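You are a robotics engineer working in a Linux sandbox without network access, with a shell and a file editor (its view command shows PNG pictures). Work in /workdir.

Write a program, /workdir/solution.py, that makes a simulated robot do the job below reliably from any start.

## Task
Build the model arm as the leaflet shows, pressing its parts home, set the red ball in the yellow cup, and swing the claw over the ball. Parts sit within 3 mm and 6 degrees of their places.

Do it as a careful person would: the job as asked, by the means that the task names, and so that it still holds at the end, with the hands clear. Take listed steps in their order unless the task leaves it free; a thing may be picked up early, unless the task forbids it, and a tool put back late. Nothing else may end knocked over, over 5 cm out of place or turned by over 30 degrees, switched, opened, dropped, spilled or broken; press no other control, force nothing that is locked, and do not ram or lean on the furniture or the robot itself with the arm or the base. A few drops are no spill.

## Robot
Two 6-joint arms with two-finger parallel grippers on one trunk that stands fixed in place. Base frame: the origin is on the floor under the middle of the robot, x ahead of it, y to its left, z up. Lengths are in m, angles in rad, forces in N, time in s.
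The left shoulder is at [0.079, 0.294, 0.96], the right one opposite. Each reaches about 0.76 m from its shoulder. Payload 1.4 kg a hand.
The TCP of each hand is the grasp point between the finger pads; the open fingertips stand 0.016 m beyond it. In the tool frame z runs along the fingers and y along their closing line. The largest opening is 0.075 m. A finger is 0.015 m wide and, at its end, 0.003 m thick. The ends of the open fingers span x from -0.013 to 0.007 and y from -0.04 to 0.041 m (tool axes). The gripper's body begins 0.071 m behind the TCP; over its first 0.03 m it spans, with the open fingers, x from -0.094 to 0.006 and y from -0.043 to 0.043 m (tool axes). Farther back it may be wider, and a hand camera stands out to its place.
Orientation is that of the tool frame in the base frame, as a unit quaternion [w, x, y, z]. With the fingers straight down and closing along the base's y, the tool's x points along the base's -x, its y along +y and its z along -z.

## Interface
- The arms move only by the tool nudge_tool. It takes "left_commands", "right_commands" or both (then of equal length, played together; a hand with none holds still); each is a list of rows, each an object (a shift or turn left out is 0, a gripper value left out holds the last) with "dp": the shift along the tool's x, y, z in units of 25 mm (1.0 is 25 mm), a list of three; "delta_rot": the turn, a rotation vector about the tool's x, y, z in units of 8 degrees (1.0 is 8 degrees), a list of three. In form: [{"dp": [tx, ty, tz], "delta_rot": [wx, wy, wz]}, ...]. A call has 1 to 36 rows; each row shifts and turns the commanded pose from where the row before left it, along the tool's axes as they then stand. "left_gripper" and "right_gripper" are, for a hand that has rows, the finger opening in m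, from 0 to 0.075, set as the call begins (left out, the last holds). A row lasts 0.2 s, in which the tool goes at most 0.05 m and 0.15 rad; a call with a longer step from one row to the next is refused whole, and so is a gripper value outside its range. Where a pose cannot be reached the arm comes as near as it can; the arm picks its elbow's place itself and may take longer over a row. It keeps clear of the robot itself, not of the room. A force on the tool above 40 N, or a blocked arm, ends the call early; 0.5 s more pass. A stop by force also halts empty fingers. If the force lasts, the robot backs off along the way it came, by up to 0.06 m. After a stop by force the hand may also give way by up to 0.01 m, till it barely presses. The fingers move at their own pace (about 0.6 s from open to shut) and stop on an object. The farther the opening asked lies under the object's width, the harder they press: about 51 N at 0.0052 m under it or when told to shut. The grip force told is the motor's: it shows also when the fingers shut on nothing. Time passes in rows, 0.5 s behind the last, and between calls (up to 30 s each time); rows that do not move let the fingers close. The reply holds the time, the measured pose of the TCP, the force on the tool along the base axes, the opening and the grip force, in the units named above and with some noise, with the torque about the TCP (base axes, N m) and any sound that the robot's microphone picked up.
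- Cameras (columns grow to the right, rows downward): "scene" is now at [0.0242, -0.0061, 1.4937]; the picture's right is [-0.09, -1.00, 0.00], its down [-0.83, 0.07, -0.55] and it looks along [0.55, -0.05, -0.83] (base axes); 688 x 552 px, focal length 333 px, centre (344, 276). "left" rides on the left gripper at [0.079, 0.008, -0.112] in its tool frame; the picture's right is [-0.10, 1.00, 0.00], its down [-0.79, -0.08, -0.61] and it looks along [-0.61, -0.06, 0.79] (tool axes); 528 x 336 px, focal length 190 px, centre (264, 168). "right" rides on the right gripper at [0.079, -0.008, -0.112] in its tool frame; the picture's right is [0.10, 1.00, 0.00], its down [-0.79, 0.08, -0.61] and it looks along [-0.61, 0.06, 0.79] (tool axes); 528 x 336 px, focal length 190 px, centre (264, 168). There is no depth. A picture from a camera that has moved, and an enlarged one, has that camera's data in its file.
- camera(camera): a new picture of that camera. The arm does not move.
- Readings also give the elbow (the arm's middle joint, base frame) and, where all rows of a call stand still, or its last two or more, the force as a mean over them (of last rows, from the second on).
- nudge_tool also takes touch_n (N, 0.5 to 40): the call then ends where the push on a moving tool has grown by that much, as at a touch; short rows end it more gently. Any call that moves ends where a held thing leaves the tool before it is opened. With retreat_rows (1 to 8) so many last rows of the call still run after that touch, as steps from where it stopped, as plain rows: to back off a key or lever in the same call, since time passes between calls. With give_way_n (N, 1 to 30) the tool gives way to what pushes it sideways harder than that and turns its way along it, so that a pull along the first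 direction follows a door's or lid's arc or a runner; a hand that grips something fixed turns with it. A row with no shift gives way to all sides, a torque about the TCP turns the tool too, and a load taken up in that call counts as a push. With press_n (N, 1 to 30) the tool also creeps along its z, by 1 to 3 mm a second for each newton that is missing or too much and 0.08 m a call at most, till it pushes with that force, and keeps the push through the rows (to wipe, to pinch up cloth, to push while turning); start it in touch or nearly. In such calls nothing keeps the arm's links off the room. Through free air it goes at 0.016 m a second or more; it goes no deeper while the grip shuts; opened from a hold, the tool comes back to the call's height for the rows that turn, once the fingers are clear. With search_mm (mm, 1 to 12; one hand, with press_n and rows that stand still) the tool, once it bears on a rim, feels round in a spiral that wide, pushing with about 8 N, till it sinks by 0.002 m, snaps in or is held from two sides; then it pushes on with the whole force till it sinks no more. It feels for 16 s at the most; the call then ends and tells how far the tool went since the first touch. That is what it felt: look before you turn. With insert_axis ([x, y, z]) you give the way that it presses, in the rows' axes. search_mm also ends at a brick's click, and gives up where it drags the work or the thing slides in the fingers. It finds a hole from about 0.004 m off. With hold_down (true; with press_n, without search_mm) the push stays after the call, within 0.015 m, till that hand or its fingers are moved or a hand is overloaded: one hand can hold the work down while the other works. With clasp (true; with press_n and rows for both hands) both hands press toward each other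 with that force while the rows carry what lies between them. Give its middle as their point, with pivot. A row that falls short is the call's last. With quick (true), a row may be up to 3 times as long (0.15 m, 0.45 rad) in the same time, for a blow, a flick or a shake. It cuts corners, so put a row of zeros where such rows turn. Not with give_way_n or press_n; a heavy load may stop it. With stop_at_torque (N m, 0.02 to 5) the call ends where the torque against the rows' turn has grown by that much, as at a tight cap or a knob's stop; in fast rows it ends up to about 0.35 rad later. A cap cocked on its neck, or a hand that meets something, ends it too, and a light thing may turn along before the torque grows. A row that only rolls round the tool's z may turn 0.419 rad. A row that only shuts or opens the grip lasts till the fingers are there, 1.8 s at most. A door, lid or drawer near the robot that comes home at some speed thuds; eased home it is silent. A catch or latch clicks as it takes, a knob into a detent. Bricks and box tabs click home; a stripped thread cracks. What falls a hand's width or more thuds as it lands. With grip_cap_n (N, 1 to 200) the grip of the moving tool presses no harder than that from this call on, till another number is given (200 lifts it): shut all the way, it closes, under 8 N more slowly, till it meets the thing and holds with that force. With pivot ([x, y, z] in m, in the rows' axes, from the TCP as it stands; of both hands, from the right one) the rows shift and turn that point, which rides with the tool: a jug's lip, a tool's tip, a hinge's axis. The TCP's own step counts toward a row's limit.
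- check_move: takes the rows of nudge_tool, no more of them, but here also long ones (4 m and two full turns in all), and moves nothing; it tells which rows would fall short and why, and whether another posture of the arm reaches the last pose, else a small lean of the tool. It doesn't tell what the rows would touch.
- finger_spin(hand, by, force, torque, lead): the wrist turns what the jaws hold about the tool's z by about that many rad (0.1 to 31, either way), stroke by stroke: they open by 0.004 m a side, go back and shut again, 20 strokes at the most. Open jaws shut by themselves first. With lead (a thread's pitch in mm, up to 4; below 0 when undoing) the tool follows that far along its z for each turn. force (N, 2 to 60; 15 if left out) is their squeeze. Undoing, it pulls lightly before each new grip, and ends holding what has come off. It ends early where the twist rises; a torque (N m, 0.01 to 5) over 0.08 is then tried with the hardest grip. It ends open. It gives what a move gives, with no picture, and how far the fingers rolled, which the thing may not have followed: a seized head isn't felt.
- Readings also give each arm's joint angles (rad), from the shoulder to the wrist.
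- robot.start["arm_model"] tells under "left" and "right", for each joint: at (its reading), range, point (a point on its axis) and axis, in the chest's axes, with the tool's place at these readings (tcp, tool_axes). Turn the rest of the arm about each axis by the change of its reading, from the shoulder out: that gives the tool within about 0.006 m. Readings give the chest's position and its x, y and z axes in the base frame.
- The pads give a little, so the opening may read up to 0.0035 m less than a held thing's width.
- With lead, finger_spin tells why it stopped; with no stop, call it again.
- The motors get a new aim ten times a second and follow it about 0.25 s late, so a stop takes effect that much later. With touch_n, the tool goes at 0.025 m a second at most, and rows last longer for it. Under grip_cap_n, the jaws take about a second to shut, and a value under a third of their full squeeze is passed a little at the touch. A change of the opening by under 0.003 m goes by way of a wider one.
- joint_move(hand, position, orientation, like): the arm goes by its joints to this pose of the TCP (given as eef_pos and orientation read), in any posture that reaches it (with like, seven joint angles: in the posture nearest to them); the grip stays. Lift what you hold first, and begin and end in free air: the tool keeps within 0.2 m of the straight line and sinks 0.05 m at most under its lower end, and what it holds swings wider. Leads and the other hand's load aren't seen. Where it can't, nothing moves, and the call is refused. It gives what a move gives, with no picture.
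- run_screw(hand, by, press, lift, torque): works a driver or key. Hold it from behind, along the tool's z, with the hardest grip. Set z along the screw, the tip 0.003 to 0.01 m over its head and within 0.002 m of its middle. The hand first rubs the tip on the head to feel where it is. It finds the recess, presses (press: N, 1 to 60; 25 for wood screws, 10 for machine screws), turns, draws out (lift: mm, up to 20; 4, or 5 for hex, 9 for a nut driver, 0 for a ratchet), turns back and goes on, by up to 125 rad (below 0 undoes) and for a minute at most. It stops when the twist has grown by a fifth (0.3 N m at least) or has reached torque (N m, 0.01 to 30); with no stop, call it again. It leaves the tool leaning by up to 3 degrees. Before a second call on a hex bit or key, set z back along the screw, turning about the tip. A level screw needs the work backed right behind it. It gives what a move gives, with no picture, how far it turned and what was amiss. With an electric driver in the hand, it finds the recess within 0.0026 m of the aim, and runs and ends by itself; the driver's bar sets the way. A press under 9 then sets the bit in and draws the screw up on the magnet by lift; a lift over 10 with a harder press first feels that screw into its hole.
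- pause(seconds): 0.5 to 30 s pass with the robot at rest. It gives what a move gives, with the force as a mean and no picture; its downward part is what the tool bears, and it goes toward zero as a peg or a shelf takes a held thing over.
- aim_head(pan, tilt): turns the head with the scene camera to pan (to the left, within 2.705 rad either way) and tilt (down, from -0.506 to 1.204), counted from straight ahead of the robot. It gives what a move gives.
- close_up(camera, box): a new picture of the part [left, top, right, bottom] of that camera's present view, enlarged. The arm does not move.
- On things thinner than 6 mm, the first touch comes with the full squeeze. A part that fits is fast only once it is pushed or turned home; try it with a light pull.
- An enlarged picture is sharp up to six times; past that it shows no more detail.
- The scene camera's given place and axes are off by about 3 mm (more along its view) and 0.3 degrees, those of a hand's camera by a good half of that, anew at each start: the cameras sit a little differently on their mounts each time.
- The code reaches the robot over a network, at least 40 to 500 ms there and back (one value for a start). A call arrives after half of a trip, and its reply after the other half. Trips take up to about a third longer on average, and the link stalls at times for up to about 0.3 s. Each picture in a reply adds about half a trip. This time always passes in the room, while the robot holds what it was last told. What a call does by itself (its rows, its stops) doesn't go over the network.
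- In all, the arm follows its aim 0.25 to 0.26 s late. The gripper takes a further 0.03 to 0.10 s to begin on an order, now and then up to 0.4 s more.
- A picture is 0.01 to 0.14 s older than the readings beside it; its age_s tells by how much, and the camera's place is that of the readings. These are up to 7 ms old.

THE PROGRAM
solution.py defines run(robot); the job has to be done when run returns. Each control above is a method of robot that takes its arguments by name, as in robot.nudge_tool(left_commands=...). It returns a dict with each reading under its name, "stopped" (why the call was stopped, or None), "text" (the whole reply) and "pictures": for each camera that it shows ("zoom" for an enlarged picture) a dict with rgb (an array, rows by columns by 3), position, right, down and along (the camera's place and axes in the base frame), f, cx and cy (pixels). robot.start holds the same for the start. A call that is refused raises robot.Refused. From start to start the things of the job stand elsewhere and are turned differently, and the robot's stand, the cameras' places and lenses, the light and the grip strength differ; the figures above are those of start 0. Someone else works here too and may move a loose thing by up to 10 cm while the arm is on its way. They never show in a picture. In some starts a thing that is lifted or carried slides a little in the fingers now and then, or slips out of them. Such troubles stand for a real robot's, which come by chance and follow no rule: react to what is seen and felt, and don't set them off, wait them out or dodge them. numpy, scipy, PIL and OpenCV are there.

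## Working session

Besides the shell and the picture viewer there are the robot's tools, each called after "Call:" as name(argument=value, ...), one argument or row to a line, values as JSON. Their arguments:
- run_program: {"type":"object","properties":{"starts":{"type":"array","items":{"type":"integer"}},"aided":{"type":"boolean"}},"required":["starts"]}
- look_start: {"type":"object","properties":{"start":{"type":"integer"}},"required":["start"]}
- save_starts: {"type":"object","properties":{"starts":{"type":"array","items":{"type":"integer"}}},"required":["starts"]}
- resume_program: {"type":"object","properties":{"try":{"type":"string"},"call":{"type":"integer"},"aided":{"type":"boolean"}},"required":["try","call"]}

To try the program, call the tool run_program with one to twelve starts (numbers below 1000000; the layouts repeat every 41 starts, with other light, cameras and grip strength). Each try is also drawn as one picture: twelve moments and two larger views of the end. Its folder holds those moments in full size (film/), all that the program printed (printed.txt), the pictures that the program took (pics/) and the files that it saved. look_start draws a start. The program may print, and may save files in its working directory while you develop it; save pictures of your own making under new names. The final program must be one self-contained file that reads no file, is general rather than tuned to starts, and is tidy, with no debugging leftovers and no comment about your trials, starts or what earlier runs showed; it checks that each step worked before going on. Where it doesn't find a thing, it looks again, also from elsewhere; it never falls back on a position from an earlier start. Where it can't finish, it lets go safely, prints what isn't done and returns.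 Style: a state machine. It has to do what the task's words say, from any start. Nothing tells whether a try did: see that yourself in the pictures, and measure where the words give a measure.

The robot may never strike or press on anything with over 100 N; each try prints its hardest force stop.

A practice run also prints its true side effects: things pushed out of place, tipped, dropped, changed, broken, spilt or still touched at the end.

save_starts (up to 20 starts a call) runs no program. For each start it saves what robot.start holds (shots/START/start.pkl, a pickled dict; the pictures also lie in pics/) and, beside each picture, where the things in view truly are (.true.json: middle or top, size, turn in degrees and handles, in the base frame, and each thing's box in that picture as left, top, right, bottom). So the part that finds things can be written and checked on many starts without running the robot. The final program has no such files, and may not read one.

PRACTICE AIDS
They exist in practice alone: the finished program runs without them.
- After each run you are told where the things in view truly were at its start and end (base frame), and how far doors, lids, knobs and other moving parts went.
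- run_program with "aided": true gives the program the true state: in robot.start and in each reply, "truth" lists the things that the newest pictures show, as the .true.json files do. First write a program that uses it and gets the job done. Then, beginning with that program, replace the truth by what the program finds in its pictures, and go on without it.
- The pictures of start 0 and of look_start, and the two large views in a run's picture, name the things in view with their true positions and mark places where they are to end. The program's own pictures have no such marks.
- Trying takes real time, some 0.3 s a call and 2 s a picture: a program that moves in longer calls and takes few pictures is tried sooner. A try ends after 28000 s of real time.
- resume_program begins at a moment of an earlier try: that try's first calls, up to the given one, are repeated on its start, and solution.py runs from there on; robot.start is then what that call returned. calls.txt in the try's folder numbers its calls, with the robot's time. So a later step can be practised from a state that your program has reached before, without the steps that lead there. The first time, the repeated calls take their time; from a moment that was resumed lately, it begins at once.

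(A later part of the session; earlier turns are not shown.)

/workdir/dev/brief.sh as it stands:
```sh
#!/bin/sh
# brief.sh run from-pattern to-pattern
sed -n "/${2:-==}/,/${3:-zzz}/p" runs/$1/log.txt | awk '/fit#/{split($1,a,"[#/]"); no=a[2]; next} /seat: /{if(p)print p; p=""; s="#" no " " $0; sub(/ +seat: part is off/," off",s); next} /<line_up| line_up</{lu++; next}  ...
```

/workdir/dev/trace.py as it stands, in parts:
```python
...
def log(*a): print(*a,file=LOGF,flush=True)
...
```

```bash
cd /workdir; cat src/e_kinematics.py src/f_arm.py; for s in 0 2 6 7 11 12 13 15 18 4 14 17; do echo -n "$s: "; tail -1 runs/022_start$s/calls.txt | cut -c1-60; done
```

```text
# ---------------------------------------------------------------------------------------------
# Kinematics of one arm: turn, shoulder, elbow, wrist pitch, wrist yaw, roll
# ---------------------------------------------------------------------------------------------

class Chain:
    """The six moving joints of an arm, taken from the robot's own description.

    The whole arm stands off by shift, and the limits of its joints by bias.
    """

    def __init__(self, start, hand):
        model = start["arm_model"][hand]
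        chest = EZ * start["chest position"][2]
        axes, points, limits, T = [], [], [], np.eye(4)
        for axis, point, angle, limit in zip(model["axis"], model["point"], model["at"], model["range"]):
            if any(axis):
                axis, point = unit(np.array(axis)), chest + point
                axes.append(np.round(T[:3, :3] @ axis))
                points.append(apply(T, point))
                limits.append(limit)
                T = T @ twist(np.r_[0, 0, 0, -angle * axis], point)
        self.axes, self.points, self.limits = np.array(axes), np.array(points), np.array(limits)
        self.home = pose(apply(T, chest + model["tcp"]), np.round(T[:3, :3] @ np.array(model["tool_axes"]).T))
        self.wrist = apply(inverse(self.home), (self.points[5, 0], *self.points[4, 1:]))
        self.lengths = np.diff(self.points[1:5, 2])
        self.forearm = self.points[3] - self.points[2]
        self.shift, self.bias = np.zeros(3), np.zeros(6)

    def frames(self, q):
        """The motion of each link away from where it is with all joints at zero."""
        frames = [pose(self.shift)]
        for axis, point, angle in zip(self.axes, self.points, q):
            turn = rot(axis * angle)
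            frames.append(frames[-1] @ pose(point - turn @ point, turn))
        return frames

    def forward(self, q):
        return self.frames(q)[-1] @ self.home

    def spine(self, q):
        """Points along the forearm and the wrist."""
        frames = self.frames(q)
        elbow, pitch, yaw = (apply(frames[i], self.points[i]) for i in (2, 3, 4))
        return np.r_[np.linspace(elbow, pitch, 5), [yaw]]

    def jacobian(self, q, point=None):
        frames = self.frames(q)
        point = apply(frames[-1], self.home[:3, 3]) if point is None else point
        axes = np.array([T[:3, :3] @ axis for T, axis in zip(frames, self.axes)])
        pivots = np.array([apply(T, pivot) for T, pivot in zip(frames, self.points)])
        return np.r_[np.cross(axes, point - pivots).T, axes.T]

    def solve(self, T):
        """Elbow-up joint angles for one or many poses, and the room (rad) left to the nearest limit."""
        along = T[..., :3, 2]
        wrist = T[..., :3, :3] @ self.wrist + T[..., :3, 3] - self.points[0] - self.shift
        heading = np.arctan2(wrist[..., 1], wrist[..., 0])
        cos, sin = np.cos(heading), np.sin(heading)
        outward, sideways = along[..., 0] * cos + along[..., 1] * sin, along[..., 1] * cos - along[..., 0] * sin
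        pitch = np.arctan2(-outward, -along[..., 2]) + np.pi
        shoulder = self.points[1] - self.points[0]
        ahead = np.hypot(wrist[..., 0], wrist[..., 1]) - shoulder[0] - self.lengths[2] * np.sin(pitch)
        up = wrist[..., 2] - shoulder[2] - self.lengths[2] * np.cos(pitch)
        upper, lower = self.lengths[0], norm(self.forearm)
        stretch = (ahead ** 2 + up ** 2 - upper ** 2 - lower ** 2) / (2 * upper * lower)
        bend = np.arccos(np.clip(stretch, -1, 1))
        lift = np.arctan2(ahead, up) - np.arctan2(lower * np.sin(bend), upper + lower * np.cos(bend))
        elbow = bend - np.arctan2(self.forearm[0], self.forearm[2])
        hinge = np.stack([cos * np.cos(pitch), sin * np.cos(pitch), -np.sin(pitch)], -1)
        side = self.home[1, 2]
        roll = np.arctan2(-(hinge * T[..., :3, 1]).sum(-1), (hinge * T[..., :3, 0]).sum(-1))
        q = np.stack([heading * self.axes[0, 2], lift, elbow, pitch - lift - elbow,
                      np.arccos(np.clip(side * sideways, -1, 1)), roll * side * self.axes[5, 1]], -1)
        room = np.minimum(q - self.bias - self.limits[:, 0], self.limits[:, 1] - q + self.bias).min(-1)
        room = np.minimum(room, np.minimum(bend - 0.3, np.sin(q[..., 4]) - 0.3))
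        return q, np.where(stretch > 1, -stretch, room)


# ---------------------------------------------------------------------------------------------
# One arm: soft joints with friction, whose true angles differ from their readings
# ---------------------------------------------------------------------------------------------

SHOULDER = np.eye(6)[1]


class Trouble(Exception):
    """A step did not go as expected; the text says what was seen or felt."""


class Arm:
    """The error of the readings is tracked by a Kalman filter that pictures from the hand correct.

    Its state: a lasting and a passing error of each joint, and the shift of the whole arm.
    """

    CAMERA_PLACE = {"left": (0.079, 0.008, -0.1123), "right": (0.079, -0.008, -0.1123)}
    STIFFNESS = np.array([80, 80, 80, 10, 10, 10.0])
    FRICTION = np.array([12.5, 27, 18, 22, 21, 18]) * 1e-3
    MOST_SAG = np.array([3, 50, 50, 50, 30, 20]) * 1e-3
    FLEX = np.array([0, 0.03, 0.035, 0.07, 0.11, 0.08])
    PLAY = np.array([0.0043, 0, 0, 0, 0, 0])
    JERKINESS = np.array([1.2, 1.5, 1.2, 0.8, 0.8, 0.4])
    LASTING_ERROR = np.array([0.8, 1.0, 1.0, 2.0, 2.0, 2.0]) * DEG
    PASSING_ERROR = np.array([0.25, 0.35, 0.45, 0.9, 0.9, 0.9]) * DEG
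    JITTER = np.array([1.0, 1.0, 1.0, 2.5, 2.5, 2.5]) * 1e-3

    def __init__(self, robot, hand):
        self.robot, self.hand = robot, hand
        self.chain = Chain(robot.start, hand)
        self.error, self.sight = np.zeros(15), np.array(robot.start["pictures"]["scene"]["along"])
        self.forget()
        self.sag = np.array([0, -3, -3, 1, 0, -1]) * 1e-3
        self.band = self.FRICTION.copy()
        self.aim = self.read = self.chain.solve(self.told(robot.start))[0]
        self.take(robot.start)
        self.camera = View(robot.start["pictures"][hand])
        self.mount = pose(self.CAMERA_PLACE[hand], self.told(robot.start)[:3, :3].T @ self.camera.T[:3, :3])
        self.load, self.grip = None, None

    def forget(self):
        """The head, by which things are placed, errs most along its line of sight."""
        self.doubt = np.diag(np.r_[self.LASTING_ERROR, self.PASSING_ERROR, [3.5 * MM] * 3] ** 2)
        self.doubt[12:, 12:] += np.outer(self.sight, self.sight) * (8 * MM) ** 2

    def told(self, reply):
        w, *axis = reply[self.hand + "_orientation"]
        return pose(reply[self.hand + "_eef_pos"], rot(unit(np.array(axis, float)) * 2 * np.arctan2(norm(axis), w)))

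    def take(self, reply):
        """Note the pose that the motors tell. The passing error fades with the way gone."""
        self.reply, self.opening = reply, reply[self.hand + "_width"]
        self.motors = self.chain.solve(shifted(self.told(reply), self.chain.shift))[0]
        strain = self.aim - self.motors
        read = self.motors - self.FLEX * strain - self.PLAY * np.tanh(strain / 0.01)
        way = norm(read - self.read)
        keep = np.repeat([1.0, np.exp(-way), 1.0], [6, 6, 3])
        fresh = (1 - np.exp(-2 * way)) * self.PASSING_ERROR ** 2 + min(way / 0.02, 1) * self.JITTER ** 2
        self.error = keep * self.error
        self.doubt = keep[:, None] * self.doubt * keep + np.diag(np.r_[np.zeros(6), fresh, np.zeros(3)])
        self.read = read

    @property
    def offset(self):
        return self.error[:6] + self.error[6:12]

    @property
    def q(self):
        return self.read + self.offset

    @property
    def T(self):
        return self.chain.forward(self.q)

    @property
    def held(self):
        return self.load.at(self.T @ self.grip)

    def bodies(self, q, opening):
        """The gripper and the forearm, as obstacles for the other arm."""
        return gripper(self.chain.forward(q), opening) + [Body("limb", LIMB, pose(at)) for at in self.chain.spine(q)]

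    def sensitivity(self, point):
        return np.c_[np.tile(self.chain.jacobian(self.q, point), 2), np.eye(6, 3)]

    def scatter(self, point):
        """Covariance of the hand's pose, as a twist about point."""
        slope = self.sensitivity(point)
        return slope @ self.doubt @ slope.T + np.linalg.inv(spread(0.2, 0.05))

    def correct(self, seen, point, covariance):
        """Take in that the hand was seen at a pose, with that covariance about point."""
        scatter = self.scatter(point)
        gain = self.doubt @ self.sensitivity(point).T @ np.linalg.inv(scatter)
        self.doubt = self.doubt - gain @ (scatter - covariance) @ gain.T
        for _ in range(2):
            move = seen @ inverse(self.T)
            self.error = self.error + gain @ np.r_[apply(move, point) - point, rotvec(move[:3, :3])]
            self.chain.shift, self.chain.bias = self.error[12:], self.error[:6]

    def picture(self, box):
        view = View(self.robot.close_up(camera=self.hand, box=box.tolist())["pictures"]["zoom"])
        view.T = self.T @ self.mount
        return view

    def send(self, aims, opening=None, **options):
        """Play the poses of these joint aims, one row each."""
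        rows, last = [], self.chain.forward(self.aim)
        for aim in aims:
            start, end = last, self.chain.forward(aim)
            step = gap(start, end)
            count = int(max(norm(step[:3]) / 0.045, norm(step[3:]) / 0.14)) + 1
            for share in np.arange(1, count + 1) / count:
                here = between(start, end, share)
                local = inverse(last) @ here
                rows.append({"dp": (local[:3, 3] / 0.025).tolist(),
                             "delta_rot": (rotvec(local[:3, :3]) / (8 * DEG)).tolist()})
                last = here
        if opening is not None:
            options[self.hand + "_gripper"] = float(np.clip(opening, 0, 0.075))
        self.aim = aims[-1]
        for first in range(0, len(rows), 36):
            self.take(self.robot.nudge_tool(**{self.hand + "_commands": rows[first:first + 36]}, **options))
            if self.reply["stopped"]:
                self.aim = self.motors
                break
        return self.reply["stopped"]

    def play(self, aims, opening=None):
        """Aim the joints, as far as they can follow; it is trouble if the arm is stopped."""
        aims = np.clip(aims, self.chain.limits[:, 0] + 0.01, self.chain.limits[:, 1] - 0.01)
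        aims[:, 2] = np.maximum(aims[:, 2], 0.42)
        stopped = self.send(aims, opening)
        if stopped:
            raise Trouble(f"the {self.hand} arm was stopped: {stopped}")

    def leads(self, path):
        """For true joint angles, the aims that lead each joint by its friction, and the last way of each."""
        last, side, aims = self.read, np.zeros(6), []
        for goal in np.array(path) - self.offset:
            side = np.where(np.abs(goal - last) < 1e-9, 0, np.clip(side + (goal - last) / 0.0005, -1, 1))
            aims.append(goal + self.sag + self.band * side)
            last = goal
        return aims, side

    def follow(self, path, opening=None):
        """Go through true joint angles, come to rest without strain, and learn from how far each joint missed."""
        aims, side = self.leads(path)
        begin, goal = self.read, path[-1] - self.offset
        self.play(aims + aims[-1:] * min(len(aims), 2) + [goal + self.sag], opening)
        miss, asked = np.clip(goal - self.read, -0.02, 0.02), (goal - begin) * side
        stuck = (self.read - begin) * side < np.minimum(0.3 * asked, 0.001)
        change = (asked > 0.0012) * np.where(stuck, side * np.clip(asked, 0.002, 0.005), 0.5 * miss)
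        self.sag = np.clip(self.sag + 0.6 * change, -self.MOST_SAG, self.MOST_SAG)
        self.band = np.clip(self.band + 0.4 * change * side, 0.5 * self.FRICTION, 1.8 * self.FRICTION)

    def clipped(self, q):
        """The nearest true joint angles that the arm can reach against its friction."""
        return np.clip(q, self.chain.limits[:, 0] + self.offset + 0.03, self.chain.limits[:, 1] + self.offset - 0.03)

    def attainable(self, q):
        """Where the wrist is at a limit, the tool keeps its place and gives up some of its turn."""
        place, q = self.chain.forward(q)[:3, 3], np.r_[q[:3], self.clipped(q)[3:]]
        for _ in range(2):
            q[:3] += np.linalg.solve(self.chain.jacobian(q)[:3, :3], place - self.chain.forward(q)[:3, 3])
        return q

    def line(self, goal, speed=0.012, start=None):
        """Joint angles along the straight line to a pose."""
        start = self.T if start is None else start
        step = gap(start, goal)
        count = int(max(norm(step[:3]) / speed, norm(step[3:]) / (6 * speed))) + 1
        path, room = self.chain.solve(np.array([between(start, goal, (i + 1) / count) for i in range(count)]))
        if room.min() < -0.08:
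            raise Trouble(f"the {self.hand} arm cannot reach that far")
        return np.array([self.attainable(q) for q in path])

    def go(self, goal, speed=0.012, opening=None):
        self.follow(self.line(goal, speed), opening)

    def miss(self, q, goal, local):
        """What is wanting at these joint angles: at a point that rides with the tool, and in turn."""
        T = self.chain.forward(q)
        return np.r_[apply(goal, local) - apply(T, local), gap(T, goal)[3:]]

    def least_move(self, q, goal, local, within, prices=JERKINESS):
        """The small move toward a pose that is worth making, given that each joint moves in jerks."""
        miss = self.miss(q, goal, local) / within
        slope = self.chain.jacobian(q, apply(goal, local)) / within[:, None]
        best = (np.inf, None)
        for used in itertools.product((0, 1), repeat=6):
            move = np.linalg.solve((slope * used).T @ (slope * used) + 100 * np.eye(6), (slope * used).T @ miss)
            move = (self.clipped(q + move) - q) * used
            cost = ((miss - slope @ move) ** 2).sum() + prices @ used
            best = (cost, move) if cost < best[0] else best
        return best[1]

    def trim(self, goal, within, tries=3):
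        """Bring the tool to a pose by small moves."""
        for _ in range(tries):
            move = self.least_move(self.q, goal, np.zeros(3), within)
            if not move.any():
                return
            self.follow([self.q + move])

    def dropped(self, q, local, height):
        """The joint angles at which the shoulder alone has brought a point of the tool to a height."""
        q = q.copy()
        for _ in range(2):
            point = apply(self.chain.forward(q), local)
            q[1] += (height - point[2]) / self.chain.jacobian(q, point)[2, 1]
        return q

    def line_up(self, goal, local, within, tries=6):
        """Hover so that the shoulder alone will lower the tool onto a pose. Tells how far the tool had to go."""
        height, begin = apply(goal, local)[2], apply(self.T, local)
        for _ in range(tries):
            landed = self.dropped(self.q, local, height)
            hover = landed + self.least_move(landed, goal, local, within, self.JERKINESS * (1 - SHOULDER))
            hover[1] = self.q[1]
            if not 2 * MM < apply(self.chain.forward(hover), local)[2] - height < 9 * MM:
                hover = self.dropped(hover, local, height + 5.5 * MM)
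            if np.allclose(hover, self.q):
                break
            self.follow([hover])
        return norm(apply(self.T, local) - begin)

    def bracing(self, point, force):
        """What the aims need on top, for a downward force on a point."""
        return self.chain.jacobian(self.q, point)[:3].T @ (-force * EZ) / self.STIFFNESS

    def lean(self, q, point, force):
        """Bear down toward q with the shoulder, while the other joints stay stuck where they are."""
        self.play([q - self.offset + self.sag + self.band * SHOULDER + self.bracing(point, force)] * 2)

    def press(self, goal, point, force):
        """Bear down toward a pose with all joints."""
        self.play([self.leads([self.chain.solve(goal)[0]])[0][0] + self.bracing(point, force)] * 2)

    def wiggle(self, goal, point, force, radius):
        """Bear down toward a pose and circle round it, which frees the joints to give way."""
        poses = [shifted(goal, (x, y, 0)) for x, y in [*ring(0, 0, radius, 8)] * 2 + [(0, 0)] * 2]
        self.play(self.leads(self.chain.solve(np.array(poses))[0])[0] + self.bracing(point, force))

    def relax(self, opening=None, rows=1):
        """Aim at where the arm is, so that it bears on nothing."""
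        self.play([self.read + self.sag] * rows, opening)

    def jump(self, q):
        """Go by the joints through free air, which also tells exactly what the arm is aiming at."""
        T = shifted(self.chain.forward(q), -self.chain.shift)
        turn = rotvec(T[:3, :3])
        orientation = np.r_[np.cos(norm(turn) / 2), unit(turn) * np.sin(norm(turn) / 2)]
        reply = self.robot.joint_move(hand=self.hand, position=T[:3, 3].tolist(), orientation=orientation.tolist())
        self.aim = np.array(q, float)
        self.take(reply)
0: 418 742.5 s close_up
2: 244 736.2 s close_up
6: 649 1214.9 s joint_move
7: 411 688.2 s close_up
11: 370 649.5 s close_up
12: 451 765.2 s close_up
13: 693 1114.8 s close_up
15: 370 755.3 s joint_move
18: 589 1118.4 s joint_move
4: 609 1101.5 s close_up
14: 640 1227.0 s close_up
17: 490 785.2 s close_up
```

```bash
cd /workdir; for s in 0 12 13 ; do echo "#### $s"; W=200 dev/brief.sh 022_start$s | grep -E '^(==|!!|>>|  world)' | grep -v -E 'INSPECT|is in place|^>> Trouble' | tail -32 | awk '!seen[substr($0,1,60)]++' | head -34; done
```

```text
#### 0
!! Trouble: there is no way to bring the left jaw to its place
== 641 call 355 RECOVER  
== 641 call 355 SURVEY  
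  world leaf(730,70,131) boar(545,183,33) ball(515,-408,26) jaw(608,31,40) jaw(437,35,11) missing [] swing 57.4
== 641 call 364 RECOVER  
== 641 call 364 SURVEY  
== 641 call 373 RECOVER  
== 641 call 373 SURVEY  
  world leaf(730,70,131) boar(546,183,33) ball(515,-408,26) jaw(608,31,40) jaw(437,35,11) missing [] swing 57.4
== 641 call 382 RECOVER  
== 641 call 382 SURVEY  
== 641 call 391 RECOVER  
== 641 call 391 SURVEY  
== 641 call 400 RECOVER  
== 641 call 400 SURVEY  
== 641 call 409 RECOVER  
== 641 call 409 SURVEY  
  world leaf(730,70,131) boar(546,183,32) ball(515,-408,26) jaw(608,31,40) jaw(437,35,11) missing [] swing 57.4
== 641 call 418 GIVE_UP  
>> Not done: left jaw, right jaw, ball, swinging the claw.
>> calls 418, time 641, cpu 212
#### 12
!! Trouble: there is no way to bring the left jaw to its place
== 680 call 388 RECOVER  
== 680 call 388 SURVEY  
  world leaf(731,69,131) boar(546,182,33) ball(557,-413,26) jaw(528,45,15) jaw(701,-198,10) missing [] swing 55.9
== 680 call 397 RECOVER  
== 680 call 397 SURVEY  
== 680 call 406 RECOVER  
== 680 call 406 SURVEY  
== 680 call 415 RECOVER  
== 680 call 415 SURVEY  
  world leaf(731,69,131) boar(546,182,34) ball(557,-413,26) jaw(528,45,15) jaw(701,-198,10) missing [] swing 55.9
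== 680 call 424 RECOVER  
== 680 call 424 SURVEY  
== 680 call 433 RECOVER  
== 680 call 433 SURVEY  
== 680 call 442 RECOVER  
== 680 call 442 SURVEY  
== 680 call 451 GIVE_UP  
>> Not done: left jaw, right jaw, ball, swinging the claw.
>> calls 451, time 680, cpu 177
#### 13
!! Trouble: there is no way to bring the right jaw to its place
== 1024 call 630 RECOVER  
== 1024 call 630 SURVEY  
  world leaf(676,120,132) boar(489,226,32) ball(545,-346,26) jaw(581,203,21) missing [] swing 54.3
== 1024 call 639 RECOVER  
== 1024 call 639 SURVEY  
== 1024 call 648 RECOVER  
== 1024 call 648 SURVEY  
== 1024 call 657 RECOVER  
== 1024 call 657 SURVEY  
== 1024 call 666 RECOVER  
== 1024 call 666 SURVEY  
== 1024 call 675 RECOVER  
== 1024 call 675 SURVEY  
== 1024 call 684 RECOVER  
== 1024 call 684 SURVEY  
== 1024 call 693 GIVE_UP  
>> Not done: right jaw, ball, swinging the claw.
>> calls 693, time 1024, cpu 277
```

```bash
cd /workdir; cat > dev/story.sh <<'E'
#!/bin/sh
# story.sh run [from-pattern]: states only, without repeats
grep -E '^(==|!!|>>|  world|Traceback|[A-Za-z]*Error)' runs/$1/log.txt | sed -n "/${2:-==}/,\$p" | grep -v -E 'INSPECT|^>> Trouble|RECOVER|SURVEY|BEGIN' | sed -e 's/ call / #/; s/Trouble: //; s/ is in place./ OK/; s/^>> The/   ok/' | awk '/^(!!|  world)/{k=substr($0,1,48); if(k==p1||k==p2){n++;next}; p2=p1;p1=k; print; next} {if(n)print "   (x" n " repeats)"; n=0; p1="";p2=""; print}' | cut -c1-${W:-170}
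E
chmod +x dev/story.sh; for s in 0 12 13 7 11; do echo "#### $s"; dev/story.sh 022_start$s | grep -v '   ok' ; done
```

```text
#### 0
  world leaf(730,70,131) boar(545,183,33) ball(515,-408,26) cup(550,159,15) cont(581,335,20) boom(480,257,27) stru(613,151,47) oran(559,243,26) blue(612,246,20) gree(476,
== 0 #12 PICK cup R(550,159,5)t50/g58 c1.1 route 3.5
== 56 #26 MOUNT cup R(530,-312,16)t51/g58 c0.7 route 0.7
== 78 #40 PICK blue L(612,246,5)t20/g75 c0.1 route 7.0
== 114 #55 STAGE blue L(520,100,5)t20/g75 c0.1 route 5.5
== 134 #67 PICK blue R(522,102,5)t39/g75 c0.4 route 2.7
== 171 #82 MOUNT blue R(473,-229,16)t38/g75 c0.1 route 0.1
== 194 #97 PICK controller L(581,335,5)t38/g66 c0.1 route 2.0
== 224 #111 MOUNT controller L(512,-78,16)t37/g54 c1.2 route 1.2
== 246 #125 PICK orange L(559,243,5)t44/g45 c0.5 route 2.2
== 276 #139 MOUNT orange L(517,-152,28)t44/g45 c0.1 route 0.1
== 310 #160 PICK strut L(613,160,5)t51/g38L c1.8 route 4.1
== 338 #173 MOUNT strut L(518,-152,60)t49/g38 c0.2 route 0.2
== 373 #199 PICK boom L(480,297,5)t20/g38 c1.1 route 8.8
== 406 #213 HAND_OVER boom L(493,0,130)t45/g32 c0.0 R(493,0,130)t27/g38 c0.0 route 6.7
== 443 #232 MOUNT boom R(539,-164,135)t44/g38 c0.2 route 0.2
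== 466 #244 PICK weight R(423,153,0)t30/g48 c0.3 route 1.1
== 493 #257 MOUNT weight R(495,-140,151)t30/g48 c0.1 route 0.1
== 521 #277 PICK weight R(478,16,5)t20/g48 c0.9 route 1.2
== 550 #292 MOUNT weight R(496,-140,162)t20/g48 c0.0 route 0.0
== 570 #305 PICK green R(476,91,5)t30/g75 c0.2 route 2.2
== 594 #317 MOUNT green R(558,-173,151)t30/g75 c0.3 route 0.3
!! there is no way to bring the left jaw to its place
  world leaf(730,70,131) boar(545,183,33) ball(515,-408,26) jaw(608,31,40) jaw(437,35,11) missing [] swing 57.4
  world leaf(730,70,131) boar(546,183,33) ball(515,-408,26) jaw(608,31,40) jaw(437,35,11) missing [] swing 57.4
!! there is no way to bring the left jaw to its place
  world leaf(730,70,131) boar(546,183,32) ball(515,-408,26) jaw(608,31,40) jaw(437,35,11) missing [] swing 57.4
   (x12 repeats)
== 641 #418 GIVE_UP  
>> Not done: left jaw, right jaw, ball, swinging the claw.
>> calls 418, time 641, cpu 212
#### 12
  world leaf(731,69,131) boar(546,182,33) ball(557,-413,26) cup(558,161,15) cont(581,333,20) boom(481,255,27) stru(614,150,47) oran(546,245,26) gree(478,89,20) blue(606,2
== 0 #12 PICK cup L(558,161,5)t20/g58 c0.3 route 6.1
== 50 #22 STAGE cup L(545,100,5)t19/g58 c0.3 route 5.2
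== 68 #34 PICK cup R(544,101,4)t38/g58 c0.4 route 1.9
== 100 #49 MOUNT cup R(553,-323,16)t38/g58 c0.2 route 0.2
== 122 #63 PICK blue L(606,275,5)t30/g45 c0.5 route 8.1
== 150 #78 STAGE blue L(495,-100,16)t33/g37 c0.6 route 5.7
== 175 #92 PICK blue R(496,-101,17)t10/g75 c0.1 route 1.2
== 202 #103 MOUNT blue R(500,-237,16)t10/g75 c0.0 route 0.0
== 222 #116 PICK controller L(581,333,5)t44/g66 c0.1 route 2.8
== 249 #131 MOUNT controller L(546,-89,16)t46/g66 c0.2 route 0.2
== 291 #162 PICK orange L(546,245,5)t50/g45 c1.0 route 4.0
== 316 #175 MOUNT orange L(548,-163,28)t49/g45 c1.7 route 1.7
== 341 #189 PICK strut L(614,158,5)t23/g38L c1.7 route 7.7
== 364 #201 STAGE strut L(541,143,5)t20/g38 c0.2 route 5.7
== 391 #214 PICK strut R(540,143,5)t50/g38 c0.2 route 2.5
== 421 #228 MOUNT strut R(549,-163,60)t50/g38 c0.3 route 0.3
== 445 #244 PICK boom L(481,296,5)t20/g38 c1.3 route 8.9
== 474 #255 HAND_OVER boom L(508,0,130)t45/g32 c0.0 R(508,0,130)t27/g38 c0.0 route 6.7
== 509 #273 MOUNT boom R(570,-176,135)t43/g38 c0.2 route 0.2
== 541 #293 PICK weight R(424,-188,0)t20/g48 c0.3 route 0.8
== 561 #304 MOUNT weight R(528,-149,151)t21/g48 c0.0 route 0.0
== 588 #323 PICK weight R(426,-20,0)t20/g48 c0.3 route 0.7
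== 604 #332 MOUNT weight R(528,-149,162)t20/g48 c0.0 route 0.0
== 622 #345 PICK green R(478,89,5)t38/g75 c0.2 route 2.5
== 641 #355 MOUNT green R(587,-187,151)t38/g75 c0.1 route 0.1
!! there is no way to bring the left jaw to its place
  world leaf(731,69,131) boar(546,182,33) ball(557,-413,26) jaw(528,45,15) jaw(701,-198,10) missing [] swing 55.8
  world leaf(731,69,131) boar(546,182,34) ball(557,-413,26) jaw(528,45,15) jaw(701,-198,10) missing [] swing 55.9
!! there is no way to bring the left jaw to its place
   (x13 repeats)
== 680 #451 GIVE_UP  
>> Not done: left jaw, right jaw, ball, swinging the claw.
>> calls 451, time 680, cpu 177
#### 13
  world leaf(677,120,131) boar(491,233,34) ball(545,-346,26) cup(499,184,15) cont(525,383,21) boom(426,304,27) stru(559,200,48) oran(491,295,26) gree(423,139,20) blue(557
== 0 #12 PICK cup R(499,184,5)t44/g58 c0.3 route 2.3
== 51 #24 MOUNT cup R(467,-258,16)t45/g58 c0.3 route 0.3
== 77 #42 PICK blue L(557,295,5)t30/g45 c0.3 route 1.9
== 101 #54 MOUNT blue L(414,-173,16)t29/g45 c0.3 route 0.3
== 132 #74 PICK controller L(525,383,5)t10/g66 c0.0 route 0.8
== 154 #86 MOUNT controller L(458,-24,16)t10/g58 c1.2 route 1.2
== 178 #104 PICK orange L(491,295,5)t20/g45 c0.2 route 0.9
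== 198 #115 MOUNT orange L(461,-98,28)t20/g45 c0.4 route 0.4
== 222 #132 PICK strut L(559,209,5)t30/g38 c0.2 route 1.0
== 244 #144 MOUNT strut L(461,-98,60)t30/g38 c0.0 route 0.0
== 271 #165 PICK boom L(426,345,5)t0/g38 c0.2 route 4.8
== 288 #174 STAGE boom L(450,285,5)t1/g38 c0.4 route 4.8
!! the left arm was stopped: stopped in row 10 (left hand): the held thing left the tool; the commanded pose is now the measured one
  world leaf(677,120,131) boar(493,233,34) ball(544,-346,26) gree(423,139,20) weig(425,65,11) weig(531,126,11) jaw(501,80,40) jaw(555,80,41) boom(443,312,27) missing [] s
== 300 #188 PICK boom L(441,353,5)t38/g38 c1.9 route 4.2
== 328 #200 MOUNT boom L(482,-112,135)t38/g38 c0.1 route 0.1
== 355 #219 PICK weight R(425,65,5)t20/g48 c0.2 route 0.7
== 386 #232 MOUNT weight R(440,-84,151)t20/g48 c0.1 route 0.1
== 410 #251 PICK weight L(531,126,5)t30/g48 c0.4 route 1.2
!! the left hand stays 8 mm short of the weight
  world leaf(676,120,131) boar(493,233,33) ball(544,-346,26) gree(423,139,20) weig(531,127,10) jaw(501,80,40) jaw(555,80,41) missing [] swing 54.6
== 443 #275 PICK weight L(531,127,5)t38/g48 c0.4 route 2.7
== 469 #284 MOUNT weight L(440,-84,162)t40/g48 c0.1 route 0.1
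!! the upper counterweight does not go home
  world leaf(676,120,131) boar(493,233,33) ball(544,-346,26) gree(423,139,20) jaw(501,80,40) jaw(555,80,41) missing [] swing 54.8
== 594 #370 MOUNT weight L(440,-84,162)t41/g48 c0.1 route 3.1
!! the upper counterweight does not go home
  world leaf(676,120,132) boar(494,233,33) ball(545,-346,26) gree(423,139,20) jaw(501,80,40) jaw(555,80,41) missing [] swing 54.8
== 748 #471 STAGE weight L(470,-200,16)t41/g48 c0.6 route 4.9
== 786 #485 PICK weight R(476,-206,16)t30/g48 c0.4 route 1.1
!! the right hand stays 10 mm short of the weight
  world leaf(676,120,132) boar(494,233,33) ball(545,-346,26) gree(423,139,20) jaw(501,80,40) jaw(555,80,41) weig(476,-206,21) missing [] swing 54.8
== 825 #511 PICK weight R(476,-206,15)t38/g48 c0.6 route 2.8
!! the right hand stays 10 mm short of the weight
  world leaf(676,120,132) boar(494,233,33) ball(544,-346,26) gree(423,139,20) jaw(501,80,40) jaw(555,80,40) weig(476,-206,21) missing [] swing 54.8
== 862 #535 PICK weight R(476,-206,16)t20/g40 c1.6 route 3.9
== 894 #547 MOUNT weight R(440,-84,162)t20/g48 c0.0 route 0.0
== 918 #565 PICK green R(423,139,5)t30/g75 c0.4 route 2.2
== 937 #576 MOUNT green R(499,-123,151)t30/g75 c0.2 route 0.2
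== 955 #588 PICK jaw R(540,80,58)t44/g42 c0.2 route 2.0
== 985 #599 MOUNT jaw R(603,-174,151)t44/g42 c0.3 route 0.3
== 1006 #615 PICK jaw R(514,80,59)t42/g42 c0.2 route 1.5
!! the jaw is not where it was seen
  world leaf(676,120,132) boar(489,226,32) ball(545,-346,26) jaw(581,202,21) missing [] swing 54.3
!! there is no way to bring the right jaw to its place
   (x14 repeats)
== 1024 #693 GIVE_UP  
>> Not done: right jaw, ball, swinging the claw.
>> calls 693, time 1024, cpu 277
#### 7
  world leaf(627,-35,131) boar(431,70,34) ball(583,-508,26) cup(309,-20,10) cont(468,220,21) boom(368,144,27) stru(498,36,48) oran(432,132,26) blue(498,131,21) gree(361,-
== 0 #12 PICK cup R(309,-20,0)t10/g58 c0.3 route 0.6
== 54 #25 MOUNT cup R(437,-417,16)t10/g58 c0.0 route 0.0
== 76 #39 PICK blue R(498,131,5)t44/g75 c0.7 route 3.4
== 99 #52 MOUNT blue R(387,-330,16)t48/g75 c0.5 route 0.5
== 126 #69 PICK controller L(468,220,5)t50/g66 c0.2 route 3.4
== 152 #81 MOUNT controller L(437,-183,16)t49/g58 c1.9 route 1.9
== 295 #183 PICK orange R(432,132,5)t30/g75 c0.3 route 2.3
== 331 #201 MOUNT orange R(437,-257,28)t30/g75 c0.1 route 0.1
== 352 #216 PICK strut R(498,45,5)t12/g38L c3.8 route 3.9
!! the right fingers shut to 26 mm on the strut
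  world leaf(627,-35,131) boar(430,70,34) ball(583,-508,26) boom(368,144,27) stru(500,37,47) gree(361,-22,21) weig(442,-30,11) weig(320,-359,6) jaw(416,53,16) jaw(578,-35
== 383 #240 PICK strut L(500,46,5)t20/g38 c0.1 route 4.7
== 414 #254 STAGE strut L(387,-100,6)t20/g38 c0.1 route 4.3
== 433 #266 PICK strut R(386,-97,5)t10/g38 c0.1 route 1.2
== 461 #281 MOUNT strut R(436,-257,60)t10/g38 c0.1 route 0.1
== 484 #297 PICK jaw R(594,-335,13)t21/g30 c0.4 route 12.1
!! the right fingers shut to 16 mm on the jaw
  world leaf(627,-35,131) boar(430,70,34) ball(583,-508,26) boom(368,144,27) gree(361,-22,21) weig(442,-30,11) weig(320,-359,6) jaw(416,53,16) jaw(582,-349,10) missing []
== 528 #320 PICK jaw R(595,-330,13)t12/g24 c0.9 route 13.2
== 565 #332 STAGE jaw R(509,93,19)t11/g24 c0.2 route 10.6
!! there is no way to bring the boom to its place
  world leaf(627,-35,131) boar(430,70,34) ball(583,-508,26) boom(368,144,27) gree(361,-22,21) weig(442,-30,11) weig(320,-359,5) jaw(416,53,16) jaw(494,75,16) missing [] s
  world leaf(627,-35,131) boar(430,70,35) ball(583,-508,26) boom(368,144,27) gree(361,-22,21) weig(442,-30,11) weig(320,-359,5) jaw(416,53,16) jaw(494,75,16) missing [] s
!! there is no way to bring the boom to its place
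  world leaf(627,-35,132) boar(430,70,35) ball(583,-508,26) boom(368,144,27) gree(361,-22,21) weig(442,-30,11) weig(320,-359,5) jaw(416,53,16) jaw(494,75,16) missing [] s
   (x10 repeats)
== 611 #411 GIVE_UP  
>> Not done: boom, lower counterweight, upper counterweight, green motor, left jaw, right jaw, ball, swinging the claw.
>> calls 411, time 611, cpu 220
#### 11
  world leaf(631,72,131) boar(446,184,33) ball(401,-403,26) cup(451,159,15) cont(481,335,20) boom(381,257,27) stru(516,11,47) oran(446,247,26) blue(580,355,15) gree(326,1
== 0 #12 PICK cup R(451,159,5)t30/g58 c0.5 route 1.6
== 52 #23 MOUNT cup R(440,-306,16)t30/g58 c0.3 route 0.3
== 75 #38 PICK blue L(580,355,-0)t30/g45 c0.1 route 4.3
== 101 #51 STAGE blue L(395,75,5)t30/g45 c0.2 route 3.4
== 121 #64 PICK blue R(394,76,5)t10/g45 c0.0 route 0.3
== 150 #77 MOUNT blue R(385,-222,16)t10/g45 c0.1 route 0.1
== 170 #92 PICK controller L(481,335,5)t20/g66 c0.1 route 1.1
== 194 #104 MOUNT controller L(426,-72,16)t20/g58 c0.6 route 0.6
== 212 #117 PICK orange L(446,247,5)t30/g45 c0.2 route 1.0
== 232 #127 MOUNT orange L(431,-146,28)t29/g45 c0.1 route 0.1
== 263 #149 PICK strut R(520,19,5)t20/g40 c0.1 route 4.5
== 295 #163 STAGE strut R(391,82,5)t20/g40 c0.1 route 3.5
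== 314 #175 PICK strut R(390,82,5)t0/g38 c0.2 route 0.3
== 336 #186 MOUNT strut R(431,-146,60)t0/g38 c0.1 route 0.1
== 354 #199 PICK jaw R(589,-251,13)t15/g24L c1.7 route 14.2
== 387 #210 STAGE jaw R(442,80,18)t13/g24 c0.3 route 10.6
== 414 #220 PICK boom L(381,298,5)t38/g38 c0.6 route 2.8
== 440 #231 MOUNT boom L(452,-159,135)t38/g38 c0.9 route 0.9
== 465 #248 PICK weight R(379,17,5)t10/g48 c0.4 route 0.6
== 499 #261 MOUNT weight R(410,-132,151)t10/g48 c0.2 route 0.2
== 518 #276 PICK weight L(494,78,5)t38/g48 c0.6 route 1.9
!! the left hand stays 10 mm short of the weight
  world leaf(631,72,132) boar(446,184,33) ball(401,-403,26) gree(326,178,15) weig(494,78,10) jaw(333,83,10) jaw(420,73,15) missing [] swing 53.8
== 550 #299 PICK weight R(494,78,5)t30/g48 c1.6 route 2.3
!! the weight is not where it was seen
  world leaf(631,72,132) boar(446,184,33) ball(401,-403,26) gree(326,178,15) jaw(333,83,10) jaw(420,73,15) weig(420,-169,31) missing [] swing 53.8
!! there is no way to bring the upper counterweight to its place
  world leaf(630,71,132) boar(446,184,33) ball(401,-403,26) gree(326,178,15) jaw(333,83,10) jaw(420,73,15) weig(420,-169,31) missing [] swing 53.9
  world leaf(630,71,132) boar(446,184,34) ball(401,-403,26) gree(326,178,15) jaw(333,83,10) jaw(420,73,15) weig(421,-169,31) missing [] swing 54.0
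!! there is no way to bring the upper counterweight to its place
  world leaf(630,71,132) boar(445,184,34) ball(401,-404,26) gree(326,178,15) jaw(333,83,10) jaw(420,73,15) weig(423,-169,31) missing [] swing 54.0
   (x8 repeats)
== 582 #370 GIVE_UP  
>> Not done: upper counterweight, green motor, left jaw, right jaw, ball, swinging the claw.
>> calls 370, time 582, cpu 202
```

```bash
cd /workdir; sed -n '/call 276 PICK/,/call 3[12][0-9] RECOVER/p' runs/022_start11/log.txt | grep -v '^  world' | cut -c1-190 | head -80
```

```text
== 518 call 276 PICK weight L(494,78,5)t38/g48 c0.6 route 1.9
   526 r travel<park<hand_for n23 at [ 204.5 -591.9  967.6] miss [2.4 0.9 -2.6 | 0.5 -0.8 0.2] w48.1 F [0.2, 0.6, -0.7] 
   533 l travel<pick<pick n20 at [506.8 123.2 854.8] miss [-3.1 2.6 -0.9 | 0.5 1.3 0.3] w48.3 F [-1.8, 0.6, -0.3] 
     fit#74/315 find_self 15 [-1.7 -2.8 0.2 | -0.7 0.4 -0.0] m0.86 n475
     fit#74/316 find_part weight [0.2 -0.0 -0.1 | 0.1 0.1 -0.0] m0.84 n130
     fit#74/317 find_part weight [0.1 -0.1 -0.2 | 0.4 0.2 -0.2] m0.84 n130
   535 l go<pick<pick n9 at [499.8  95.6 783.8] miss [-1.7 1.0 0.2 | 0.5 0.5 -0.3] w48.3 F [-2.0, 0.4, -0.7] 
     fit#75/318 find_self 15 [-1.0 -1.4 0.7 | -0.1 0.1 -0.0] m0.73 n484
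     fit#75/319 find_part weight [-0.1 -0.1 0.0 | -0.2 -0.0 -0.0] m0.77 n122
   537 l trim<pick<pick n3 at [498.1  97.2 782.8] miss [0.2 0.3 0.1 | -0.0 0.0 0.1] w48.3 F [-0.5, -0.6, -0.4] 
   539 l go<pick<pick n7 at [497.2  85.8 758.2] miss [-1.5 0.0 -0.5 | 0.2 0.2 0.1] w48.3 F [-2.4, 0.9, 0.0] 
     fit#76/320 find_self 15 [-0.6 -1.2 0.2 | -0.1 0.0 -0.2] m0.69 n384
     fit#76/321 find_self 15 [-0.6 -1.2 0.2 | -0.1 0.0 -0.2] m0.69 n381
     fit#76/322 find_part weight [-0.1 0.1 0.0 | -0.0 -0.0 -0.0] m0.89 n118
   541 l trim<pick<pick n3 at [496.8  86.2 757.9] miss [-0.8 -0.5 0.1 | 0.1 0.2 0.1] w48.3 F [-2.6, 1.1, 0.4] 
!! Trouble: the left hand stays 10 mm short of the weight
>> Trouble: the left hand stays 10 mm short of the weight.
== 541 call 286 RECOVER  
   542 l relax<withdraw<recover n4 at [497.   86.3 758. ]  w48.3 F [-3.9, 0.1, 0.1] 
   545 l go<withdraw<recover n9 at [499.1 103.8 801.5] miss [1.6 0.5 0.2 | 0.1 -0.5 0.2] w48.3 F [0.5, -0.2, 0.0] 
== 545 call 288 SURVEY  
   550 l travel<park<look_at_desk n21 at [195.1 599.2 972.2] miss [-3.0 1.8 -4.2 | -0.4 0.8 0.3] w48.3 F [0.0, -0.2, 0.5] 
== 550 call 299 PICK weight R(494,78,5)t30/g48 c1.6 route 2.3
   568 r travel<pick<pick n28 at [484.9  39.6 860.5] miss [0.8 -0.2 -1.3 | -0.1 -0.0 -0.2] w48.1 F [-2.0, -1.7, 0.1] 
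     fit#77/323 find_self 15 [-0.1 0.1 0.7 | 0.4 0.1 -0.2] m0.79 n409
     fit#77/324 find_part weight [-0.0 0.2 0.1 | 0.0 0.0 -0.0] m1.00 n16
     fit#77/325 find_part weight [-0.0 0.2 0.0 | 0.0 0.0 -0.0] m1.00 n16
   571 r go<pick<pick n9 at [491.9  64.9 786.9] miss [-1.1 -1.7 -1.2 | -0.4 -0.2 0.1] w48.1 F [2.3, 1.6, -0.1] 
     fit#78/326 find_self 15 [-1.3 1.7 0.8 | 0.1 -0.2 0.1] m0.71 n321
     fit#78/327 find_part weight [0.0 0.0 0.0 | 0.0 0.0 0.0] m0.00 n0
     fit#78/328 find_part weight [0.0 0.0 0.0 | 0.0 0.0 0.0] m0.00 n0
     fit#78/329 find_part weight [-0.0 0.0 0.0 | 0.0 0.0 0.0] m0.00 n0
!! Trouble: the weight is not where it was seen
>> Trouble: the weight is not where it was seen.
== 571 call 303 RECOVER  
   572 r relax<withdraw<recover n4 at [494.2  62.  786.1]  w48.1 F [0.4, -0.8, 0.9] 
   575 r go<withdraw<recover n10 at [487.7  45.1 825.6] miss [3.4 2.0 6.3 | 0.4 -1.0 0.1] w48.1 F [0.8, 0.5, -2.1] 
== 575 call 305 SURVEY  
   582 r travel<park<look_at_desk n28 at [ 207.6 -589.4  966.4] miss [0.1 -1.7 -1.9 | 0.3 1.0 -0.0] w48.1 F [-0.5, -0.5, 0.8] 
  (survey cpu 15s)
!! Trouble: there is no way to bring the upper counterweight to its place
>> Trouble: there is no way to bring the upper counterweight to its place.
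== 582 call 316 RECOVER  
```

```bash
cd /workdir; sed -n '/call 588 PICK/,/call 630 RECOVER/p' runs/022_start13/log.txt | grep -v '^  world' | cut -c1-170 | awk 'NR<32 || NR>55' | head -80
```

```text
== 955 call 588 PICK jaw R(540,80,58)t44/g42 c0.2 route 2.0
   973 r travel<pick<pick n17 at [484.5  82.8 911.5] miss [1.1 -3.3 -1.8 | -0.4 0.1 -0.3] w41.9 F [2.5, 2.4, 0.9] 
     fit#130/423 find_self 15 [3.5 -3.3 1.2 | -0.2 -0.8 -1.1] m0.76 n326
     fit#130/424 find_part jaw [-0.0 0.2 -0.1 | -0.0 0.1 0.1] m0.90 n50
     fit#130/425 find_part jaw [-0.3 0.3 -0.2 | 0.0 0.6 0.3] m1.00 n50
   975 r go<pick<pick n9 at [520.   80.1 845.2] miss [-0.7 -0.2 -1.8 | -0.2 0.2 0.3] w41.9 F [-0.1, -1.6, -0.2] 
     fit#131/426 find_self 15 [1.7 -0.8 1.3 | -0.1 -0.5 -0.5] m0.70 n304
     fit#131/427 find_part jaw [0.1 0.0 -0.1 | 0.0 0.2 -0.0] m0.81 n37
   978 r go<pick<pick n7 at [532.7  80.9 820.7] miss [-0.9 -0.8 -2.4 | -0.3 0.3 0.1] w41.9 F [-0.3, -0.9, -0.5] 
     fit#132/428 find_self 15 [0.8 -0.4 0.9 | -0.0 -0.3 -0.3] m0.64 n295
     fit#132/429 find_self 15 [0.9 -0.4 0.9 | -0.1 -0.3 -0.3] m0.63 n296
     fit#132/430 find_part jaw [-0.1 0.5 -0.2 | -0.1 -0.0 -0.1] m0.89 n22
   980 r trim<pick<pick n3 at [531.9  79.5 818.6] miss [-0.7 0.9 -0.1 | -0.1 -0.1 0.2] w41.9 F [2.9, 3.2, -0.7] 
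   981 r trim<pick<pick n3 at [531.3  81.1 818.3] miss [0.6 -0.9 0.3 | -0.0 0.0 0.0] w41.9 F [1.1, 1.3, -0.9] 
   982 r shut_on<pick<pick n1 at [531.8  80.5 818.4]  w23.2 F [3.5, 4.3, -0.3] 
   985 r pick<pick n10 at [531.5  80.1 861.6] miss [0.3 0.4 -1.2 | -0.0 0.1 0.1] w23.2 F [3.2, 2.3, -0.3] 
     fit#133/431 find_load jaw [0.3 -0.6 0.5 | 0.2 0.9 0.2] m0.76 n90
== 985 call 599 MOUNT jaw R(603,-174,151)t44/g42 c0.3 route 0.3
   990 r travel<hover<fit_part n19 at [ 599.1 -185.5  962.9] miss [-2.1 3.7 -0.3 | 1.1 0.1 1.8] w23.2 F [-5.6, 0.8, -1.8] 
     fit#134/432 find_load jaw [0.6 -0.2 1.0 | -0.0 0.2 0.2] m0.78 n105
     fit#134/433 find_self 5 [-0.5 2.3 0.7 | 0.4 0.0 0.3] m0.78 n138
     fit#134/434 find_model 7 [-0.0 -0.0 0.0 | -0.0 -0.0 0.4] m0.52 n529
     fit#134/435 find_seat boom [-0.4 -1.6 1.5 | -0.3 -0.1 -0.1] m0.78 n415
    seat: part is off [2.8 -5.4 50.5 | -0.7 -0.4 -2.3] swing 55.4 grip [-0.6 -0.5 -0.8 | -0.1 -0.1 -0.2]
   993 r go<align<fit_part n8 at [ 597.8 -183.   926.2] miss [-0.4 0.8 1.4 | 0.2 0.0 0.4] w23.2 F [-0.6, -0.5, 0.0] 
     fit#135/436 find_load jaw [0.4 -0.1 0.4 | -0.9 0.4 0.1] m0.72 n61
     fit#135/437 find_self 5 [-0.5 0.7 0.3 | 0.2 0.1 0.0] m0.90 n23
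     fit#135/438 find_model 7 [-0.0 0.0 0.0 | -0.0 -0.0 0.3] m0.46 n334
     fit#135/439 find_seat boom [-0.9 -1.9 1.2 | -0.6 0.0 -0.4] m0.70 n318
    seat: part is off [1.2 -2.1 13.8 | -0.8 -0.7 -0.5] swing 55.7 grip [-0.4 -0.5 -0.2 | 0.7 0.1 -0.1]
   994 r line_up<align<fit_part n3 at [ 598.  -183.   926.5] miss [-0.3 1.3 0.1 | 0.1 0.0 0.2] w23.2 F [2.1, 0.2, 0.2] 
     fit#137/448 inspect jaw [0.5 0.2 6.9 | -0.8 0.3 -0.0] m0.45 n63
>> The left jaw is in place.
== 1006 call 615 PICK jaw R(514,80,59)t42/g42 c0.2 route 1.5
   1012 r travel<pick<pick n18 at [459.7  80.1 912. ] miss [2.7 -3.2 0.2 | -0.4 -0.6 -0.6] w42.3 F [0.5, 0.2, -0.2] 
     fit#138/449 find_self 15 [3.3 -3.7 0.2 | 0.0 0.1 -0.3] m0.55 n526
     fit#138/450 find_self 15 [2.9 -10.2 2.6 | -0.6 -0.2 -2.1] m0.46 n503
     fit#138/451 find_part jaw [-0.4 -4.9 -0.2 | 0.7 -0.0 0.4] m0.36 n134
     fit#138/452 find_part jaw [6.7 -4.4 1.2 | 1.1 0.6 2.2] m0.41 n132
     fit#138/453 find_part jaw [-8.9 -6.6 -0.9 | -1.0 0.1 -2.6] m0.76 n130
!! Trouble: the jaw is not where it was seen
>> Trouble: the jaw is not where it was seen.
== 1012 call 617 RECOVER  
   1015 r relax<withdraw<recover n4 at [455.2  84.7 912. ]  w42.3 F [0.8, 1.2, 0.8] 
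   1017 r go<withdraw<recover n9 at [436.1  82.6 953.8] miss [-0.7 0.3 0.7 | -0.1 -0.1 0.3] w42.3 F [0.5, 1.6, 0.1] 
== 1017 call 619 SURVEY  
   1024 r travel<park<look_at_desk n30 at [ 197.9 -602.6  970.5] miss [3.0 1.8 -1.7 | 0.5 0.1 0.4] w42.3 F [0.8, 0.2, -0.7] 
  (survey cpu 48s)
!! Trouble: there is no way to bring the right jaw to its place
>> Trouble: there is no way to bring the right jaw to its place.
== 1024 call 630 RECOVER  
```

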